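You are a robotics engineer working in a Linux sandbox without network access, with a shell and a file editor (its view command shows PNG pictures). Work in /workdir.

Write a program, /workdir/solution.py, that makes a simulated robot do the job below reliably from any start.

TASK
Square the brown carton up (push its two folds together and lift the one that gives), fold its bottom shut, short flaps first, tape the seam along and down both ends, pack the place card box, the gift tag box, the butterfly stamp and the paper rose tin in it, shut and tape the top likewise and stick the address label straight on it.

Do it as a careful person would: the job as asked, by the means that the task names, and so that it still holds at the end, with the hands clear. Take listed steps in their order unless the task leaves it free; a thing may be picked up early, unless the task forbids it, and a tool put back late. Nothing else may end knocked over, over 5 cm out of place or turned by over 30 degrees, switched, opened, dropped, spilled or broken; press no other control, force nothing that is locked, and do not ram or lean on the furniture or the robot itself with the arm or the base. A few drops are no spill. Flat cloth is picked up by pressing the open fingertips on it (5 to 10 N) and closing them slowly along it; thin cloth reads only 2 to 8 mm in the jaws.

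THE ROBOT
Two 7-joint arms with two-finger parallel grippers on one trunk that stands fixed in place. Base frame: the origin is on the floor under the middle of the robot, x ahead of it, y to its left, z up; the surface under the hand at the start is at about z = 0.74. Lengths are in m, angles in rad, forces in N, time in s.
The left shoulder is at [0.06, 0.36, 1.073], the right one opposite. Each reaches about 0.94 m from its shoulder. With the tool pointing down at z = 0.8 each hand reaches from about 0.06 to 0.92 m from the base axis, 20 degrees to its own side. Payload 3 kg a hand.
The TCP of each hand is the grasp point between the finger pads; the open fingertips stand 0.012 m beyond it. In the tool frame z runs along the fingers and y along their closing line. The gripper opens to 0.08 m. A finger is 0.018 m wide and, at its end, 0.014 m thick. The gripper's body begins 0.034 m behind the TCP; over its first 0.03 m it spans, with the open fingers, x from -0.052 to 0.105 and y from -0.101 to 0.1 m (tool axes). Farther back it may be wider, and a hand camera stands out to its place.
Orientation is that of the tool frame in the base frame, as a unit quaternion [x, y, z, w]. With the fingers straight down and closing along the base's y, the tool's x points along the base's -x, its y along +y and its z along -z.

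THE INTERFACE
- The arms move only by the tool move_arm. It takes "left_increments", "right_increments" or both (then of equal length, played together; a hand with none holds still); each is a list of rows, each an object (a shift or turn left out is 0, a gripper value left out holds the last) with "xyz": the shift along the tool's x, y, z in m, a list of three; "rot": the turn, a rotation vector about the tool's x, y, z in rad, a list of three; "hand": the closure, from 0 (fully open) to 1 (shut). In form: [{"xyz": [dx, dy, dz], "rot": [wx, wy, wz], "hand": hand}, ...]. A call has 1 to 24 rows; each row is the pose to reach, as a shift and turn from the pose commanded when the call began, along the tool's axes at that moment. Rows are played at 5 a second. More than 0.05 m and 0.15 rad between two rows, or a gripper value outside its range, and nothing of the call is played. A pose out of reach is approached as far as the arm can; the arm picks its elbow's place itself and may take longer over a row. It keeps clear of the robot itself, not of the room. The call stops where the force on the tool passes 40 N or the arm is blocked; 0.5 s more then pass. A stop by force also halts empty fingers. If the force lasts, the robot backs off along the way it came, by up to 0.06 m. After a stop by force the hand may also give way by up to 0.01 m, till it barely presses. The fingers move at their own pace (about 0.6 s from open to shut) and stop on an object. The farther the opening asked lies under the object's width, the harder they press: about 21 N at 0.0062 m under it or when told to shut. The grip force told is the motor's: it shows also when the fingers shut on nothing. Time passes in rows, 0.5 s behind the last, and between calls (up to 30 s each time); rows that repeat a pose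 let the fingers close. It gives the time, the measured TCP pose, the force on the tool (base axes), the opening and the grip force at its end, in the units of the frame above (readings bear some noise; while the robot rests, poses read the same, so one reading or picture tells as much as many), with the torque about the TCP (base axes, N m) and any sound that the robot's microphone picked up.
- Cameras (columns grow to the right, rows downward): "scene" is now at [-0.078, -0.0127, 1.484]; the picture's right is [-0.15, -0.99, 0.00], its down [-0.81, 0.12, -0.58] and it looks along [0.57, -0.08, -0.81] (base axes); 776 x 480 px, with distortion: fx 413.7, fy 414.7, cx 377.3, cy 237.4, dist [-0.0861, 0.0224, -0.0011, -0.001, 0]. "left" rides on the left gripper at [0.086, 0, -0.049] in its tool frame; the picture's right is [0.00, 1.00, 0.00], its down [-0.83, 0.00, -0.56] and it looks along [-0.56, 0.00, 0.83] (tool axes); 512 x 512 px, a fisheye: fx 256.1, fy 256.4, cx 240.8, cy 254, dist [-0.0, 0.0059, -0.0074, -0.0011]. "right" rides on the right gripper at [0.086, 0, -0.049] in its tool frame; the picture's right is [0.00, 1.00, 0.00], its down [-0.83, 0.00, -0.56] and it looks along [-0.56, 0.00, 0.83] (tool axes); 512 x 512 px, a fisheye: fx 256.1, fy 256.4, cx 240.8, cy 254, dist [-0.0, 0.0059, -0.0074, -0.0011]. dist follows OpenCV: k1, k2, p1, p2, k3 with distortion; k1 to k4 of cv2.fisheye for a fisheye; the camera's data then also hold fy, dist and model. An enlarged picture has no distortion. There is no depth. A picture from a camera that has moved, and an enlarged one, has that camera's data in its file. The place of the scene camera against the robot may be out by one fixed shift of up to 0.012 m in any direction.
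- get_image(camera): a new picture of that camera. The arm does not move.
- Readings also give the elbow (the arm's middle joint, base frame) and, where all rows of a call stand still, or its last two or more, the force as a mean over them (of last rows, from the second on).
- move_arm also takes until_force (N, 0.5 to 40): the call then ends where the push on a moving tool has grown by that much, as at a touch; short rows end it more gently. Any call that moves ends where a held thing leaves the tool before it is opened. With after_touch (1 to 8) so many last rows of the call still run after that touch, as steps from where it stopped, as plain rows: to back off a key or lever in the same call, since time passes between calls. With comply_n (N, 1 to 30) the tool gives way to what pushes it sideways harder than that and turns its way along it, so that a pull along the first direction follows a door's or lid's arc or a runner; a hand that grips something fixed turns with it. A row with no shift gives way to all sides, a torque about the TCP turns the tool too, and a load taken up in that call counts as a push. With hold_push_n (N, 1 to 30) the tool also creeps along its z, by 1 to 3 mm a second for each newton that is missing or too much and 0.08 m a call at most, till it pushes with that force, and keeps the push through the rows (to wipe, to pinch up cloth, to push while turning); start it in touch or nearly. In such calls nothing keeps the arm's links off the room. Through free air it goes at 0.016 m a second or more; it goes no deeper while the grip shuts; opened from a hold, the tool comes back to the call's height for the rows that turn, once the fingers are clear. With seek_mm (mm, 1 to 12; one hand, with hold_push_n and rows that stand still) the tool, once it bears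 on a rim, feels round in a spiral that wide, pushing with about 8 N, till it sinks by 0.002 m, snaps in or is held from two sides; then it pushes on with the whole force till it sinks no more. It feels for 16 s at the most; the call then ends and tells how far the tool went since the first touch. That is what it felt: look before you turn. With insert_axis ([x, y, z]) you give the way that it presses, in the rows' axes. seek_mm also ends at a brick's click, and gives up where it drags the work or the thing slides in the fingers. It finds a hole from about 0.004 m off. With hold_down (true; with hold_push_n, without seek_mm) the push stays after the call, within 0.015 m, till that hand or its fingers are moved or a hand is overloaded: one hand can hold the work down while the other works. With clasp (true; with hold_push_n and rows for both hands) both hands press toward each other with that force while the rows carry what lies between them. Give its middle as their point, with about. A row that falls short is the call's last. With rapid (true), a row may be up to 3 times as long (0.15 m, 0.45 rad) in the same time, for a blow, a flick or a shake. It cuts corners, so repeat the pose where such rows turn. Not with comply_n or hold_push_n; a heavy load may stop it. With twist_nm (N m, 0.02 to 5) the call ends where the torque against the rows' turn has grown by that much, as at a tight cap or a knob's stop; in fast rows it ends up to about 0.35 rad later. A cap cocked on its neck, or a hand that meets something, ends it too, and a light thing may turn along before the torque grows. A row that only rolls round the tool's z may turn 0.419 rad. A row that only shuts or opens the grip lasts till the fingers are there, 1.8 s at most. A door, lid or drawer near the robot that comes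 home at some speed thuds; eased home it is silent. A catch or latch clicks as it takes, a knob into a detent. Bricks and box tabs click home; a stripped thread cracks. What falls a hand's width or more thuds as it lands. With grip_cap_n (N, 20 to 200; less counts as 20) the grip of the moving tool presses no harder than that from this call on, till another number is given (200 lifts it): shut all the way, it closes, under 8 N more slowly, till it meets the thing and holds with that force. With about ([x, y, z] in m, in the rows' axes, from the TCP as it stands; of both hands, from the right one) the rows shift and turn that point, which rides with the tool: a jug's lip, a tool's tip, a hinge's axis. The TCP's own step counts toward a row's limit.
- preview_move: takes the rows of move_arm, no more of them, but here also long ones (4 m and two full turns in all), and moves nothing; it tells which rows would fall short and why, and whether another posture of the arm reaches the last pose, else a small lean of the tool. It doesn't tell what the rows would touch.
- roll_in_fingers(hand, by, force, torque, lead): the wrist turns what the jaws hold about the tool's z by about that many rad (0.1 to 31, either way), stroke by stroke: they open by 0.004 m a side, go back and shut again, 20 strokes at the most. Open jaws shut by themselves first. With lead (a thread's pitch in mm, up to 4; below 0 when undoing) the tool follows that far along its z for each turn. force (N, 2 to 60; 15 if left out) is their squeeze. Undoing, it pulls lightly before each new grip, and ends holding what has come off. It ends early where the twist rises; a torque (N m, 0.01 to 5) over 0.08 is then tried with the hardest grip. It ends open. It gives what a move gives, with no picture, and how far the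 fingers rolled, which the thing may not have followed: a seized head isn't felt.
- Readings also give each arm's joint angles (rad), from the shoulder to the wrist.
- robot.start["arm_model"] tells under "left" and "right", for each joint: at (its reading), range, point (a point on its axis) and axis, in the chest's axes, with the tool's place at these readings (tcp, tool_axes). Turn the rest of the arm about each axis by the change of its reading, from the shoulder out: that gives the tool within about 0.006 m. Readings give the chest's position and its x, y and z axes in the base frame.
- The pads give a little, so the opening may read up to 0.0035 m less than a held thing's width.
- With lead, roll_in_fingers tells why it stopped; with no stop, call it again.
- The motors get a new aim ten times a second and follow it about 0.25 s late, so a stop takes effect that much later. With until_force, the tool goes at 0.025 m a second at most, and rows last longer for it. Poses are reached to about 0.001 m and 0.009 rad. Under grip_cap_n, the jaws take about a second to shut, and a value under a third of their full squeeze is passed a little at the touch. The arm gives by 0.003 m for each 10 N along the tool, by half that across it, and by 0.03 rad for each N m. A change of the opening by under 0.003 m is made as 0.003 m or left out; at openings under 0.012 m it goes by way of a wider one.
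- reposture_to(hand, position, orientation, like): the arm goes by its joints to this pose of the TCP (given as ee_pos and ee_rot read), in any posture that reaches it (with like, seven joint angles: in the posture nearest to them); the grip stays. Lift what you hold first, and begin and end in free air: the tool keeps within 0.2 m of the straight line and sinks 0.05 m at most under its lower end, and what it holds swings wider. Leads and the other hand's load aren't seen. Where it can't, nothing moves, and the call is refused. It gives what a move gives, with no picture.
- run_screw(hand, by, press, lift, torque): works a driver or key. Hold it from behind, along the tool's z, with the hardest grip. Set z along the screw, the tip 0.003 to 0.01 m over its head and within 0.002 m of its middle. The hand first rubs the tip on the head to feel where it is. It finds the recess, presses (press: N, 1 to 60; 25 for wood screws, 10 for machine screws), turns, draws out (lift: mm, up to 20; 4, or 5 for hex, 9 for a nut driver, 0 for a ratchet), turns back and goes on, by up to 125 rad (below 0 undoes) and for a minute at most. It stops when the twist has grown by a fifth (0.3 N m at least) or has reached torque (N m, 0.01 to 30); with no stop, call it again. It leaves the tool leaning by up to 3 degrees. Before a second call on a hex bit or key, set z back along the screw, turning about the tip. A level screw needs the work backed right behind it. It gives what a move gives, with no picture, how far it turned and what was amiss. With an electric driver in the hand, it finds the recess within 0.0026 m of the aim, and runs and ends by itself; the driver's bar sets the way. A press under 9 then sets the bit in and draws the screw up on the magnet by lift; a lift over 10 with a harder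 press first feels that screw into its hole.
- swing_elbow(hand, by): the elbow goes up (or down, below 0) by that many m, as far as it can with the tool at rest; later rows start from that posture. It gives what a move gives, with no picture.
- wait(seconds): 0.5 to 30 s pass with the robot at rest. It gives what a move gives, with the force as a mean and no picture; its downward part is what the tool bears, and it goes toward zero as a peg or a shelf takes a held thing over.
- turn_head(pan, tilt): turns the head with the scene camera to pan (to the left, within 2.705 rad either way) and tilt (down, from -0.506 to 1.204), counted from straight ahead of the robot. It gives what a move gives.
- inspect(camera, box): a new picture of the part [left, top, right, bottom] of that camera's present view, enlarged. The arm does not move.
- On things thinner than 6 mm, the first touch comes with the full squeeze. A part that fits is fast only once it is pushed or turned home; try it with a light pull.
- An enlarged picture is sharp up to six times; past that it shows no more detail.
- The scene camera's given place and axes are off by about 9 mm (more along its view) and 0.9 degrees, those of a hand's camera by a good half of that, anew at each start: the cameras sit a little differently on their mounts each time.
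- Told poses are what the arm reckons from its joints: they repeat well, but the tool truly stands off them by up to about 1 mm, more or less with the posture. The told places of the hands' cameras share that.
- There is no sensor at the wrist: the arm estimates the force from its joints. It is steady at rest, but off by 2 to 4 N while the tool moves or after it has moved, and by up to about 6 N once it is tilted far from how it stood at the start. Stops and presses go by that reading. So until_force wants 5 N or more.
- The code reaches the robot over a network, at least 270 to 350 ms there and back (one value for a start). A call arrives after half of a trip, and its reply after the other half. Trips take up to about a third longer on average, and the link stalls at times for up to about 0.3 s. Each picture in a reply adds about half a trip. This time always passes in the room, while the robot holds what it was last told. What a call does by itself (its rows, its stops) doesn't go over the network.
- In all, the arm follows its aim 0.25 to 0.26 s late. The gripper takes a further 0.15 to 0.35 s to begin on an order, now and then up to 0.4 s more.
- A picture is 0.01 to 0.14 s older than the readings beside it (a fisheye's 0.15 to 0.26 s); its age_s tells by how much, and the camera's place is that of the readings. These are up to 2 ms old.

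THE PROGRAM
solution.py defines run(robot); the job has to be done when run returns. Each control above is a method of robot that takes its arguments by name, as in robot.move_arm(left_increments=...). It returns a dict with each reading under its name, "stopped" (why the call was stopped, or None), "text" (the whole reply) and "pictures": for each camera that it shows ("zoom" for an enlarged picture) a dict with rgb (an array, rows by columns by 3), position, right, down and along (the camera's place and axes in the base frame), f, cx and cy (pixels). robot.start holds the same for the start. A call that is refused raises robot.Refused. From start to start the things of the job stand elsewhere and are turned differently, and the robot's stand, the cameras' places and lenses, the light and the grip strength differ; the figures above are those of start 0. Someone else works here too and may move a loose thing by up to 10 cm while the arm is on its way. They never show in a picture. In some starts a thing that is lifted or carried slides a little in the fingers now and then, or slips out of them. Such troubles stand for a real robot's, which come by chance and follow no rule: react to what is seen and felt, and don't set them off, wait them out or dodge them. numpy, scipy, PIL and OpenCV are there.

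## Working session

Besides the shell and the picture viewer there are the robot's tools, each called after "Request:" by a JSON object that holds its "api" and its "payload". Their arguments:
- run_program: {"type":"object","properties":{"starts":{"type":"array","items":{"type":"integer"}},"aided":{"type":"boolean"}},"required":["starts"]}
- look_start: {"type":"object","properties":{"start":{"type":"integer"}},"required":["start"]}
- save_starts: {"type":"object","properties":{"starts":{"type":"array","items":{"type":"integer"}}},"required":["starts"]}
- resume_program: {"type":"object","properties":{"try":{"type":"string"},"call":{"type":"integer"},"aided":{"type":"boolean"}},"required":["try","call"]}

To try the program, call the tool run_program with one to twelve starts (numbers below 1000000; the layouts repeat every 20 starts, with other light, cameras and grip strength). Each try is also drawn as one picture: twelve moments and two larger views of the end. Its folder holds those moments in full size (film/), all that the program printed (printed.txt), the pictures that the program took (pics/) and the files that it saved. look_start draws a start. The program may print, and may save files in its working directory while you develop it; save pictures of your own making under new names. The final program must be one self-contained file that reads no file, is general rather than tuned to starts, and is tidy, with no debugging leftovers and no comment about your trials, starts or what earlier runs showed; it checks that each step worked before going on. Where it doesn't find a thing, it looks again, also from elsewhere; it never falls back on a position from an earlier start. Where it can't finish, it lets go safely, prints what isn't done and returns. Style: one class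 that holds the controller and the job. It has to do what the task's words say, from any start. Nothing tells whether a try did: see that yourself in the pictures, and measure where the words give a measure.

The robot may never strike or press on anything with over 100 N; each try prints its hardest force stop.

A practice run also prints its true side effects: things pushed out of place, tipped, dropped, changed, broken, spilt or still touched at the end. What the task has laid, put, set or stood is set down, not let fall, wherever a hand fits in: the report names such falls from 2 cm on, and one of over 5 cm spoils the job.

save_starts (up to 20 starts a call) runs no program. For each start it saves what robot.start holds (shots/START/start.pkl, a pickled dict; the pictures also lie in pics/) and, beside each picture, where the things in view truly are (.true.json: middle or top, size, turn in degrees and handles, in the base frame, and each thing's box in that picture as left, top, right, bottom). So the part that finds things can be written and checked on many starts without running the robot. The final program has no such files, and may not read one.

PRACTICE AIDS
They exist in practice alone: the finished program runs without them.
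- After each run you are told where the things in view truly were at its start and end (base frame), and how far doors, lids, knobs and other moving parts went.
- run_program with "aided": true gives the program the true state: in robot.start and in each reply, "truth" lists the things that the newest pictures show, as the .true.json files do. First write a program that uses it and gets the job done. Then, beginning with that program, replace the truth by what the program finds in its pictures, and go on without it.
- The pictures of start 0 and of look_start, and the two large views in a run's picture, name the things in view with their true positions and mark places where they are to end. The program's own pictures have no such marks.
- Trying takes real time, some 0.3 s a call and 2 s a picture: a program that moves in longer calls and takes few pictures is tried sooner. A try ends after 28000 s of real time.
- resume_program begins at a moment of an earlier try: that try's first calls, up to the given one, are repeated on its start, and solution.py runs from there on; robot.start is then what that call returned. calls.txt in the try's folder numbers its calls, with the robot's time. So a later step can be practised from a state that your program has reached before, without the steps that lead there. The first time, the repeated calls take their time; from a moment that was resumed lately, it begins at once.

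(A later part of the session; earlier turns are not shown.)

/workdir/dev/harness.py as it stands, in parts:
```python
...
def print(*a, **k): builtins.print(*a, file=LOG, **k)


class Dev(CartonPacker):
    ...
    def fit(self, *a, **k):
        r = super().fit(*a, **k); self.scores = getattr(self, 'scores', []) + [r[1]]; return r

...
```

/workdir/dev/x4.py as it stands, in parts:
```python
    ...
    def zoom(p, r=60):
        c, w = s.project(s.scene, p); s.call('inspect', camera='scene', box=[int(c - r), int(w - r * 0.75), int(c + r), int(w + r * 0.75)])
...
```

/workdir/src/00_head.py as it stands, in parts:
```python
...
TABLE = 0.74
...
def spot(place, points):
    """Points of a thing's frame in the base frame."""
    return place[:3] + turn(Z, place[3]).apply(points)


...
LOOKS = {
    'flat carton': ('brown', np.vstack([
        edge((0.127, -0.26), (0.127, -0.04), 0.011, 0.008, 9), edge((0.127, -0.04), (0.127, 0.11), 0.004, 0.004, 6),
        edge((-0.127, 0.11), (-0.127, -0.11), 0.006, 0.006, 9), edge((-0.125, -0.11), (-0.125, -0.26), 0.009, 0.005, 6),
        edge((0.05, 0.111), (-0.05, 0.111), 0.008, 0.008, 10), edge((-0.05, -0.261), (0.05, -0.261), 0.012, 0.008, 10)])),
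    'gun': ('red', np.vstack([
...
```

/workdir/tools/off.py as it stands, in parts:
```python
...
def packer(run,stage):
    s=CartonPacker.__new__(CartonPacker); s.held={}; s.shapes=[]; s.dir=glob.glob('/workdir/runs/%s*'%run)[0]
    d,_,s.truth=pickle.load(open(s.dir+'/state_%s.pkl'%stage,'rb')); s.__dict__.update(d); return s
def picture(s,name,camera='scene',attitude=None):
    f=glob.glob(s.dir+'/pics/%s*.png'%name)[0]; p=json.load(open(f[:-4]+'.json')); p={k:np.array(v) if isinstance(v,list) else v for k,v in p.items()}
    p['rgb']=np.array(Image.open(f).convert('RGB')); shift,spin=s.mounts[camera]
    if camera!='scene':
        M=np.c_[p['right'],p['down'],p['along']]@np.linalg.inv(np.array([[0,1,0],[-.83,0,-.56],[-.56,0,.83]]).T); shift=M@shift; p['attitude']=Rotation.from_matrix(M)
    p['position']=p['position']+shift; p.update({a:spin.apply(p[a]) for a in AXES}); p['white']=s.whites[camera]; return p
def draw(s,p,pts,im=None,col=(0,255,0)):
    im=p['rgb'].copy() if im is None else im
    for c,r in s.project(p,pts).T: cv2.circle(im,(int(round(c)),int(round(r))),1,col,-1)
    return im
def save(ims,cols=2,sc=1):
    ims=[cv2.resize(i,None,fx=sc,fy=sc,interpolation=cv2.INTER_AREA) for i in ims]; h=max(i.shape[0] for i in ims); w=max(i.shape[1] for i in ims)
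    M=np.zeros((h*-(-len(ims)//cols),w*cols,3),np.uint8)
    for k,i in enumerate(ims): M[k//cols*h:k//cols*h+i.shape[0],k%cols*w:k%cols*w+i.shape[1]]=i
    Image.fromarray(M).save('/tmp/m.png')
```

Request:
{"api": "run_program", "payload": {"starts": [3,6,9,5], "aided": true}}

```text
start 3: the program ran to its end; ended at 150 s after 88 calls; force stops 0; side effects: none; picture: runs/073_start3/film.png
truly, at the start (base frame, m): brown carton middle [0.606, 0.066, 0.742], turned -86.0 degrees; place card box middle [0.649, 0.363, 0.762], turned 68.0 degrees; brown carton inside top [0.562, 0.063, 0.818], turned -86.0 degrees; gift tag box middle [0.681, 0.451, 0.76], turned 68.0 degrees; butterfly stamp middle [0.771, 0.313, 0.759], turned 73.0 degrees; paper rose tin middle [0.806, 0.401, 0.762], turned 68.0 degrees; address label middle [0.58, -0.53, 0.815], turned -54.0 degrees; brown carton back bottom flap middle [0.528, -0.089, 0.751], turned to 0.0 degrees (shut 90.0, open 0.0); brown carton back wall middle [0.616, -0.083, 0.751], turned to 178.0 degrees (shut 90.0, open 0.0); brown carton front bottom flap middle [0.518, 0.06, 0.742], turned to 0.0 degrees (shut 90.0, open 0.0); brown carton back top flap middle [0.705, -0.078, 0.751], turned to 0.0 degrees (shut 90.0, open 0.0); brown carton left bottom flap middle [0.519, 0.095, 0.748], turned to 0.0 degrees (shut 90.0, open 0.0); brown carton left wall middle [0.604, 0.101, 0.748], turned to 2.0 degrees (shut 90.0, open 0.0); red parcel tape gun middle [0.657, -0.336, 0.769], turned 0.0 degrees; brown carton front top flap middle [0.695, 0.072, 0.742], turned to 0.0 degrees (shut 90.0, open 0.0); brown carton left top flap middle [0.689, 0.107, 0.748], turned to 0.0 degrees (shut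 90.0, open 0.0)
truly, at the end (base frame, m): brown carton middle [0.609, 0.063, 0.742], turned -86.0 degrees; place card box middle [0.649, 0.363, 0.762], turned 68.0 degrees; brown carton inside top [0.564, 0.06, 0.818], turned -86.0 degrees; gift tag box middle [0.681, 0.451, 0.76], turned 68.0 degrees; butterfly stamp middle [0.771, 0.313, 0.759], turned 73.0 degrees; paper rose tin middle [0.806, 0.401, 0.762], turned 68.0 degrees; address label middle [0.58, -0.53, 0.815], turned -54.0 degrees; brown carton left wall middle [0.606, 0.098, 0.748], turned to 2.0 degrees (shut 90.0, open 0.0); brown carton left bottom flap middle [0.521, 0.093, 0.748], turned to 0.0 degrees (shut 90.0, open 0.0); brown carton right bottom flap middle [0.536, -0.127, 0.744], turned to 0.0 degrees (shut 90.0, open 0.0); brown carton back wall middle [0.619, -0.086, 0.751], turned to 178.0 degrees (shut 90.0, open 0.0); brown carton left top flap middle [0.691, 0.104, 0.748], turned to 0.0 degrees (shut 90.0, open 0.0); red parcel tape gun middle [0.657, -0.336, 0.769], turned 0.0 degrees; brown carton front bottom flap middle [0.52, 0.057, 0.742], turned to 0.1 degrees (shut 90.0, open 0.0); brown carton back bottom flap middle [0.53, -0.092, 0.751], turned to 0.0 degrees (shut 90.0, open 0.0); brown carton back top flap middle [0.707, -0.08, 0.751], turned to 0.0 degrees (shut 90.0, open 0.0)
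truly, parts that move: brown carton back bottom flap turns from 90 (shut) to 0 (open) degrees: 0 at the start, 0 to 0 on the way, 0 at the end; brown carton back wall turns from 90 (shut) to 0 (open) degrees: 178 at the start, 168.4 to 178 on the way, 178 at the end; brown carton front bottom flap turns from 90 (shut) to 0 (open) degrees: 0 at the start, 0 to 0.1 on the way, 0.1 at the end; brown carton back top flap turns from 90 (shut) to 0 (open) degrees: 0 at the start, 0 to 0 on the way, 0 at the end; brown carton left bottom flap turns from 90 (shut) to 0 (open) degrees: 0 at the start, 0 to 0 on the way, 0 at the end; brown carton left wall turns from 90 (shut) to 0 (open) degrees: 2 at the start, 2 to 11.7 on the way, 2 at the end; brown carton front top flap turns from 90 (shut) to 0 (open) degrees: 0 at the start, 0 to 0.1 on the way, 0.1 at the end; brown carton left top flap turns from 90 (shut) to 0 (open) degrees: 0 at the start, 0 to 0 on the way, 0 at the end

start 6: the program ran to its end; ended at 156 s after 88 calls; force stops 0; side effects: none; picture: runs/073_start6/film.png
truly, at the start (base frame, m): brown carton middle [0.59, 0.061, 0.742], turned -88.0 degrees; place card box middle [0.641, 0.423, 0.762], turned -14.0 degrees; brown carton inside top [0.545, 0.06, 0.818], turned -88.0 degrees; gift tag box middle [0.733, 0.404, 0.76], turned -14.0 degrees; butterfly stamp middle [0.61, 0.295, 0.759], turned -9.0 degrees; paper rose tin middle [0.701, 0.272, 0.762], turned -14.0 degrees; address label middle [0.587, -0.505, 0.815], turned -124.0 degrees; brown carton back wall middle [0.594, -0.088, 0.751], turned to 178.0 degrees (shut 90.0, open 0.0); brown carton back top flap middle [0.683, -0.086, 0.751], turned to 0.0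 degrees (shut 90.0, open 0.0); brown carton back bottom flap middle [0.505, -0.091, 0.751], turned to 0.0 degrees (shut 90.0, open 0.0); red parcel tape gun middle [0.623, -0.334, 0.769], turned -1.0 degrees; brown carton front top flap middle [0.679, 0.064, 0.742], turned to 0.0 degrees (shut 90.0, open 0.0); brown carton front bottom flap middle [0.501, 0.059, 0.742], turned to 0.0 degrees (shut 90.0, open 0.0); brown carton left wall middle [0.589, 0.096, 0.748], turned to 2.0 degrees (shut 90.0, open 0.0); brown carton left top flap middle [0.674, 0.099, 0.748], turned to 0.0 degrees (shut 90.0, open 0.0); brown carton left bottom flap middle [0.504, 0.094, 0.748], turned to 0.0 degrees (shut 90.0, open 0.0)
truly, at the end (base frame, m): brown carton middle [0.593, 0.061, 0.742], turned -89.0 degrees; place card box middle [0.641, 0.423, 0.762], turned -14.0 degrees; brown carton inside top [0.548, 0.06, 0.818], turned -89.0 degrees; gift tag box middle [0.733, 0.404, 0.76], turned -14.0 degrees; butterfly stamp middle [0.61, 0.295, 0.759], turned -9.0 degrees; paper rose tin middle [0.701, 0.272, 0.762], turned -14.0 degrees; address label middle [0.587, -0.505, 0.815], turned -124.0 degrees; brown carton left wall middle [0.592, 0.096, 0.748], turned to 2.0 degrees (shut 90.0, open 0.0); brown carton right bottom flap middle [0.512, -0.126, 0.744], turned to 0.0 degrees (shut 90.0, open 0.0); brown carton left bottom flap middle [0.507, 0.094, 0.748], turned to 0.0 degrees (shut 90.0, open 0.0); brown carton left top flap middle [0.677, 0.098, 0.748], turned to 0.0 degrees (shut 90.0, open 0.0); red parcel tape gun middle [0.623, -0.334, 0.769], turned -1.0 degrees; brown carton back wall middle [0.596, -0.089, 0.751], turned to 178.0 degrees (shut 90.0, open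 0.0); brown carton back bottom flap middle [0.507, -0.091, 0.751], turned to 0.0 degrees (shut 90.0, open 0.0); brown carton front bottom flap middle [0.504, 0.059, 0.742], turned to 0.1 degrees (shut 90.0, open 0.0); brown carton front top flap middle [0.682, 0.063, 0.742], turned to 0.1 degrees (shut 90.0, open 0.0)
truly, parts that move: brown carton back wall turns from 90 (shut) to 0 (open) degrees: 178 at the start, 168.1 to 178 on the way, 178 at the end; brown carton back top flap turns from 90 (shut) to 0 (open) degrees: 0 at the start, 0 to 0 on the way, 0 at the end; brown carton back bottom flap turns from 90 (shut) to 0 (open) degrees: 0 at the start, 0 to 0 on the way, 0 at the end; brown carton front top flap turns from 90 (shut) to 0 (open) degrees: 0 at the start, 0 to 0.1 on the way, 0.1 at the end; brown carton front bottom flap turns from 90 (shut) to 0 (open) degrees: 0 at the start, 0 to 0.1 on the way, 0.1 at the end; brown carton left wall turns from 90 (shut) to 0 (open) degrees: 2 at the start, 2 to 11.9 on the way, 2 at the end; brown carton left top flap turns from 90 (shut) to 0 (open) degrees: 0 at the start, 0 to 0 on the way, 0 at the end; brown carton left bottom flap turns from 90 (shut) to 0 (open) degrees: 0 at the start, 0 to 0 on the way, 0 at the end

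start 9: the program ran to its end; ended at 190 s after 69 calls; force stops 0; side effects: none; picture: runs/073_start9/film.png
truly, at the start (base frame, m): brown carton middle [0.539, 0.087, 0.742], turned -99.0 degrees; place card box middle [0.575, 0.316, 0.762], turned 173.0 degrees; brown carton inside top [0.495, 0.094, 0.818], turned -99.0 degrees; gift tag box middle [0.482, 0.324, 0.76], turned 173.0 degrees; butterfly stamp middle [0.591, 0.447, 0.759], turned 178.0 degrees; paper rose tin middle [0.498, 0.458, 0.762], turned 173.0 degrees; address label middle [0.521, -0.459, 0.815], turned -68.0 degrees; carton leaflet middle [0.795, 0.106, 0.873], turned -99.0 degrees; brown carton back top flap middle [0.603, -0.076, 0.751], turned to 0.0 degrees (shut 90.0, open 0.0); brown carton front top flap middle [0.627, 0.072, 0.742], turned to 0.0 degrees (shut 90.0, open 0.0); brown carton left top flap middle [0.629, 0.108, 0.748], turned to 0.0 degrees (shut 90.0, open 0.0); brown carton back wall middle [0.515, -0.061, 0.751], turned to 178.0 degrees (shut 90.0, open 0.0); order board middle [0.536, 0.383, 0.743], turned 173.0 degrees; brown carton left wall middle [0.545, 0.121, 0.748], turned to 2.0 degrees (shut 90.0, open 0.0); brown carton back bottom flap middle [0.427, -0.047, 0.751], turned to 0.0 degrees (shut 90.0, open 0.0); brown carton front bottom flap middle [0.451, 0.101, 0.742], turned to 0.0 degrees (shut 90.0, open 0.0)
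truly, at the end (base frame, m): brown carton middle [0.461, 0.072, 0.742], turned -99.0 degrees; place card box middle [0.575, 0.316, 0.762], turned 173.0 degrees; brown carton inside top [0.417, 0.079, 0.818], turned -99.0 degrees; gift tag box middle [0.482, 0.324, 0.76], turned 173.0 degrees; butterfly stamp middle [0.591, 0.447, 0.759], turned 178.0 degrees; paper rose tin middle [0.498, 0.458, 0.762], turned 173.0 degrees; address label middle [0.521, -0.459, 0.815], turned -68.0 degrees; label feeder middle [0.545, -0.449, 0.777], turned -68.0 degrees; red parcel tape gun middle [0.536, -0.279, 0.769], turned 3.0 degrees; order board middle [0.536, 0.383, 0.743], turned 173.0 degrees; carton leaflet middle [0.795, 0.106, 0.873], turned -99.0 degrees; brown carton right top flap middle [0.515, -0.124, 0.744], turned to -0.0 degrees (shut 90.0, open 0.0)
truly, parts that move: brown carton back top flap turns from 90 (shut) to 0 (open) degrees: 0 at the start, 0 to 0 on the way, 0 at the end; brown carton front top flap turns from 90 (shut) to 0 (open) degrees: 0 at the start, 0 to 0.1 on the way, 0.1 at the end; brown carton left top flap turns from 90 (shut) to 0 (open) degrees: 0 at the start, 0 to 0 on the way, 0 at the end; brown carton back wall turns from 90 (shut) to 0 (open) degrees: 178 at the start, 178 to 178 on the way, 178 at the end; brown carton left wall turns from 90 (shut) to 0 (open) degrees: 2 at the start, 2 to 2 on the way, 2 at the end; brown carton back bottom flap turns from 90 (shut) to 0 (open) degrees: 0 at the start, 0 to 0 on the way, 0 at the end; brown carton front bottom flap turns from 90 (shut) to 0 (open) degrees: 0 at the start, 0 to 0.1 on the way, 0.1 at the end; brown carton left bottom flap turns from 90 (shut) to 0 (open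) degrees: 0 at the start, 0 to 0 on the way, 0 at the end

start 5: the program ran to its end; ended at 199 s after 102 calls; force stops 0; side effects: carton left is still touched; picture: runs/073_start5/film.png
truly, at the start (base frame, m): brown carton middle [0.494, 0.221, 0.742], turned -97.0 degrees; place card box middle [0.544, 0.445, 0.762], turned -170.0 degrees; brown carton inside top [0.449, 0.227, 0.818], turned -97.0 degrees; gift tag box middle [0.452, 0.427, 0.76], turned -170.0 degrees; butterfly stamp middle [0.522, 0.576, 0.759], turned -165.0 degrees; paper rose tin middle [0.429, 0.56, 0.762], turned -170.0 degrees; address label middle [0.433, -0.347, 0.815], turned -128.0 degrees; brown carton back wall middle [0.476, 0.073, 0.751], turned to 178.0 degrees (shut 90.0, open 0.0); brown carton back top flap middle [0.564, 0.062, 0.751], turned to 0.0 degrees (shut 90.0, open 0.0); brown carton back bottom flap middle [0.387, 0.083, 0.751], turned to 0.0 degrees (shut 90.0, open 0.0); order board middle [0.488, 0.499, 0.743], turned -170.0 degrees; red parcel tape gun middle [0.504, -0.174, 0.769], turned 10.0 degrees; brown carton front top flap middle [0.582, 0.211, 0.742], turned to 0.0 degrees (shut 90.0, open 0.0); brown carton front bottom flap middle [0.405, 0.232, 0.742], turned to 0.0 degrees (shut 90.0, open 0.0); brown carton left wall middle [0.498, 0.256, 0.748], turned to 2.0 degrees (shut 90.0, open 0.0); brown carton left top flap middle [0.582, 0.246, 0.748], turned to 0.0 degrees (shut 90.0, open 0.0)
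truly, at the end (base frame, m): brown carton middle [0.43, 0.207, 0.742], turned -97.0 degrees; place card box middle [0.544, 0.445, 0.762], turned -170.0 degrees; brown carton inside top [0.386, 0.213, 0.818], turned -97.0 degrees; gift tag box middle [0.452, 0.427, 0.76], turned -170.0 degrees; butterfly stamp middle [0.522, 0.576, 0.759], turned -165.0 degrees; paper rose tin middle [0.429, 0.56, 0.762], turned -170.0 degrees; brown carton left wall middle [0.434, 0.242, 0.748], turned to 2.0 degrees (shut 90.0, open 0.0); brown carton left bottom flap middle [0.35, 0.253, 0.748], turned to 0.0 degrees (shut 90.0, open 0.0); brown carton left top flap middle [0.519, 0.231, 0.748], turned to 0.0 degrees (shut 90.0, open 0.0); brown carton front bottom flap middle [0.342, 0.218, 0.742], turned to 0.1 degrees (shut 90.0, open 0.0); brown carton front top flap middle [0.518, 0.196, 0.742], turned to 0.1 degrees (shut 90.0, open 0.0); brown carton back wall middle [0.411, 0.058, 0.751], turned to 178.0 degrees (shut 90.0, open 0.0); red parcel tape gun middle [0.504, -0.174, 0.769], turned 10.0 degrees; brown carton back bottom flap middle [0.323, 0.07, 0.751], turned to 0.0 degrees (shut 90.0, open 0.0); brown carton back top flap middle [0.499, 0.047, 0.751], turned to 0.0 degrees (shut 90.0, open 0.0); order board middle [0.488, 0.499, 0.743], turned -170.0 degrees
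truly, parts that move: brown carton back wall turns from 90 (shut) to 0 (open) degrees: 178 at the start, 168.2 to 178 on the way, 178 at the end; brown carton back top flap turns from 90 (shut) to 0 (open) degrees: 0 at the start, 0 to 0 on the way, 0 at the end; brown carton back bottom flap turns from 90 (shut) to 0 (open) degrees: 0 at the start, 0 to 0 on the way, 0 at the end; brown carton front top flap turns from 90 (shut) to 0 (open) degrees: 0 at the start, 0 to 0.1 on the way, 0.1 at the end; brown carton front bottom flap turns from 90 (shut) to 0 (open) degrees: 0 at the start, 0 to 0.1 on the way, 0.1 at the end; brown carton left wall turns from 90 (shut) to 0 (open) degrees: 2 at the start, 2 to 11.8 on the way, 2 at the end; brown carton left top flap turns from 90 (shut) to 0 (open) degrees: 0 at the start, 0 to 0 on the way, 0 at the end; brown carton left bottom flap turns from 90 (shut) to 0 (open) degrees: 0 at the start, 0 to 0 on the way, 0 at the end
```

```bash
cd /workdir; for n in 3 6 9 5; do echo "## $n"; tail -n +22 runs/073_start$n/log.txt | sed 's/  */ /g' | cut -c1-130 | grep -v "^=="; done | head -90
```

```text
## 3
 #23 see flat carton True score 0.79 moved [0.3 0.3 0.3] err flat c -0.4 -3.2 -0.1
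touch 0.003 {'left': '0.60 F6.2', 'right': '0.30 F8.2'} {'back': 178.0, 'left': 2.0, 'right': 2.0}
touch 0.006 {'left': '0.60 F12.9', 'right': '0.30 F14.9'} {'back': 178.0, 'left': 2.0, 'right': 2.0}
T 3 8.2 9 z [3.5 8.2] [3.7 8. ] F 18 15 open 168.7 after 178.0
T 3 6.6 9 z [3. 6.9] [2.3 6.4] F 17 16 open 169.3 after 178.0
T 3 5 9 z [2.9 5.3] [2.3 3.8] F 20 18 open 178.0 after 178.0
T 3 9.5 9 z [3.3 9.3] [2.6 9.3] F 18 14 open 168.5 after 178.0
T 4.5 8.2 9 z [4.6 7.9] [4.4 7.8] F 19 16 open 169.0 after 178.0
T 4.5 6.6 9 z [4.7 6.9] [4.2 6. ] F 17 16 open 169.4 after 178.0
T 3 8.2 13 z [3.4 7.8] [2.1 7.8] F 26 22 open 168.7 after 178.0
T 3 6.6 13 z [3.3 6.6] [2.4 5.7] F 27 23 open 169.2 after 178.0
T 3 5 13 z [3. 5.3] [2.2 3.7] F 26 24 open 178.0 after 178.0
T 3 9.5 13 z [3.7 9.7] [2.9 9.1] F 26 21 open 168.4 after 178.0
T 4.5 8.2 13 z [5. 8.4] [4.5 8.3] F 25 23 open 168.8 after 178.0
T 4.5 6.6 13 z [5.6 7.2] [4.2 6. ] F 26 23 open 169.2 after 178.0
## 6
 #23 see flat carton True score 0.71 moved [-2.5 -0.3 0.8] err flat c -1.4 -2.0 -0.2
touch 0.003 {'left': '-0.29 F6.4', 'right': '0.15 F8.1'} {'back': 178.0, 'left': 2.0, 'right': 2.0}
touch 0.006 {'left': '-0.38 F13.0', 'right': '0.17 F15.1'} {'back': 178.0, 'left': 2.0, 'right': 2.0}
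T 3 8.2 9 z [3.1 9.1] [2.6 7.9] F 18 13 open 168.7 after 178.0
T 3 6.6 9 z [3.1 7.2] [2.5 6. ] F 17 15 open 169.1 after 178.0
T 3 5 9 z [3.5 5.2] [2.8 4.3] F 19 18 open 178.0 after 178.0
T 3 9.5 9 z [3.6 9.8] [3.7 9. ] F 17 13 open 168.1 after 178.0
T 4.5 8.2 9 z [4.6 8.2] [4.5 8. ] F 18 14 open 168.7 after 178.0
T 4.5 6.6 9 z [4.9 7.1] [4.6 5.8] F 19 15 open 169.3 after 178.0
T 3 8.2 13 z [3.5 8.8] [2.6 7.7] F 27 22 open 168.5 after 178.0
T 3 6.6 13 z [3.2 7.2] [2.4 6. ] F 26 23 open 168.9 after 178.0
T 3 5 13 z [3.4 4.9] [3.5 4.4] F 27 25 open 178.0 after 178.0
T 3 9.5 13 z [3.6 9.7] [3.8 8.9] F 26 22 open 168.2 after 178.0
T 4.5 8.2 13 z [5.1 8.6] [4.6 8.5] F 25 22 open 168.6 after 178.0
T 4.5 6.6 13 z [5.4 7.1] [4.6 7.1] F 26 21 open 169.0 after 178.0
## 9
 #23 see flat carton True score 0.43 moved [-0.6 -6.6 0.7] err flat c -1.1 -3.9 0.2
 #32 see flat carton True score 0.52 moved [-1.9 -5. 0.5] err flat c -4.4 -2.4 -0.0
 #36 see flat carton True score 0.48 moved [-15.3 4.1 8.6] err flat c -19.7 1.7 8.6
 #41 see flat carton True score 0.51 moved [15.3 -3.8 -8.6] err flat c -4.4 -2.0 -0.0
 #45 see flat carton True score 0.48 moved [-15.3 3.4 8.6] err flat c -19.7 1.4 8.5
 #50 see flat carton True score 0.52 moved [15.6 -3.8 -8.6] err flat c -4.1 -2.4 -0.0
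 #54 see flat carton True score 0.48 moved [-15.6 3.8 8.5] err flat c -19.7 1.4 8.5
 #59 see flat carton True score 0.52 moved [15.3 -3.8 -8.4] err flat c -4.4 -2.4 0.0
 #63 see flat carton True score 0.49 moved [-15.3 3.8 8.5] err flat c -19.7 1.4 8.5
 #68 see flat carton True score 0.52 moved [15.6 -3.4 -8.6] err flat c -4.1 -2.0 -0.1
FAILED at call 68
 File "solution.py", line 1181, in run
 EXTRA(s)
 ~~~~~^^^
 File "solution.py", line 1194, in EXTRA
 s.approach('flat carton', first, 0.07, 0.048, ELBOW_UP)
 ~~~~~~~~~~^^^^^^^^^^^^^^^^^^^^^^^^^^^^^^^^^^^^^^^^^^^^^
 File "solution.py", line 694, in approach
 raise RuntimeError(f'the {name} does not stay in one place')
RuntimeError: the flat carton does not stay in one place

left [0.601 0.4 1.08 ] [ 0.7 -0.3 -1.5] [-1.57 0.56 1.69 2.04 -0.59 1.25 0.35]
right [ 0.6 -0.401 1.079] [-1.1 -0.1 0.2] [-1.59 0.57 1.7 2.05 -0.6 1.24 0.36]
2.15 times; it has an f, cx and cy of its own
## 5
 #24 see flat carton True score 0.46 moved [-0.6 0. 1.1] err flat c -2.1 -0.1 0.5
 #33 see flat carton True score 0.70 moved [ 0. -0.3 0.6] err flat c -1.5 -1.4 0.0
 #37 see flat carton True score 0.46 moved [ 0. -0.6 0.2] err flat c -1.5 -2.1 0.2
touch 0.003 {'left': '0.22 F5.4', 'right': '-0.08 F8.5'} {'back': 178.0, 'left': 2.0, 'right': 2.0}
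touch 0.006 {'left': '0.24 F15.6', 'right': '-0.08 F17.1'} {'back': 178.0, 'left': 2.0, 'right': 2.0}
T 3 8.2 9 z [3.3 7.8] [3.7 7.9] F 22 17 open 168.7 after 178.0
T 3 6.6 9 z [3.3 6.9] [3.7 5.9] F 23 19 open 169.3 after 178.0
T 3 5 9 z [3.2 5.3] [3.6 3.6] F 22 21 open 178.0 after 178.0
T 3 9.5 9 z [3.9 9.7] [4.2 8.6] F 22 18 open 168.3 after 178.0
T 4.5 8.2 9 z [5. 8.6] [5.1 6.9] F 22 19 open 168.4 after 178.0
T 4.5 6.6 9 z [5.5 6.8] [5.7 6.1] F 22 19 open 169.1 after 178.0
T 3 8.2 13 z [3.4 8.4] [3.7 7.9] F 33 29 open 168.7 after 178.0
T 3 6.6 13 z [3.6 6.8] [3.8 5.1] F 32 30 open 178.0 after 178.0
T 3 5 13 z [3.9 5.2] [4. 4.] F 34 32 open 178.0 after 178.0
T 3 9.5 13 z [3.6 9.3] [3.9 8.4] F 32 28 open 168.2 after 178.0
T 4.5 8.2 13 z [5.3 8.4] [5.3 7.3] F 33 29 open 168.2 after 178.0
T 4.5 6.6 13 z [5.6 7.1] [8.8 6.6] F 14 11 open 178.0 after 178.0
```

```bash
cd /workdir; ls runs/073_start9/pics/*.png | tail -8; cat > /tmp/a.py <<'E'
exec(open('/workdir/tools/off.py').read())
s=packer('073_start9',1); fs=sorted(glob.glob(s.dir+'/pics/*zoom.png'))[-2:]
ims=[]
for f in fs:
    p=picture(s,f.split('/')[-1][:3]); true=np.array([0.461,0.072,TABLE,-9])
    a,sc=s.fit(p,LOOKS['flat carton'],true,(0.015,0.015,0,8),0.005); b,sb=s.fit(p,LOOKS['flat carton'],true,(0.003,0.003,0,1),0.002); print(a,sc,b,sb)
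    im=draw(s,p,spot(a,LOOKS['flat carton'][1][:,:3])); ims.append(draw(s,p,spot(true,LOOKS['flat carton'][1][:,:3]),im,(255,0,0)))
save(ims,2,0.8)
E
python3 /tmp/a.py
```

```text
runs/073_start9/pics/055_zoom.png
runs/073_start9/pics/060_zoom.png
runs/073_start9/pics/067_zoom.png
runs/073_start9/pics/072_zoom.png
runs/073_start9/pics/079_zoom.png
runs/073_start9/pics/084_zoom.png
runs/073_start9/pics/090_zoom.png
runs/073_start9/pics/091_scene.png
[  0.459   0.07    0.74  -10.858] 0.4799787293272405 [  0.459   0.069   0.74  -10.327] 0.48244697121364133
[ 0.457  0.07   0.74  -9.066] 0.5082841795643032 [ 0.456  0.07   0.74  -8.788] 0.511398232452544
```

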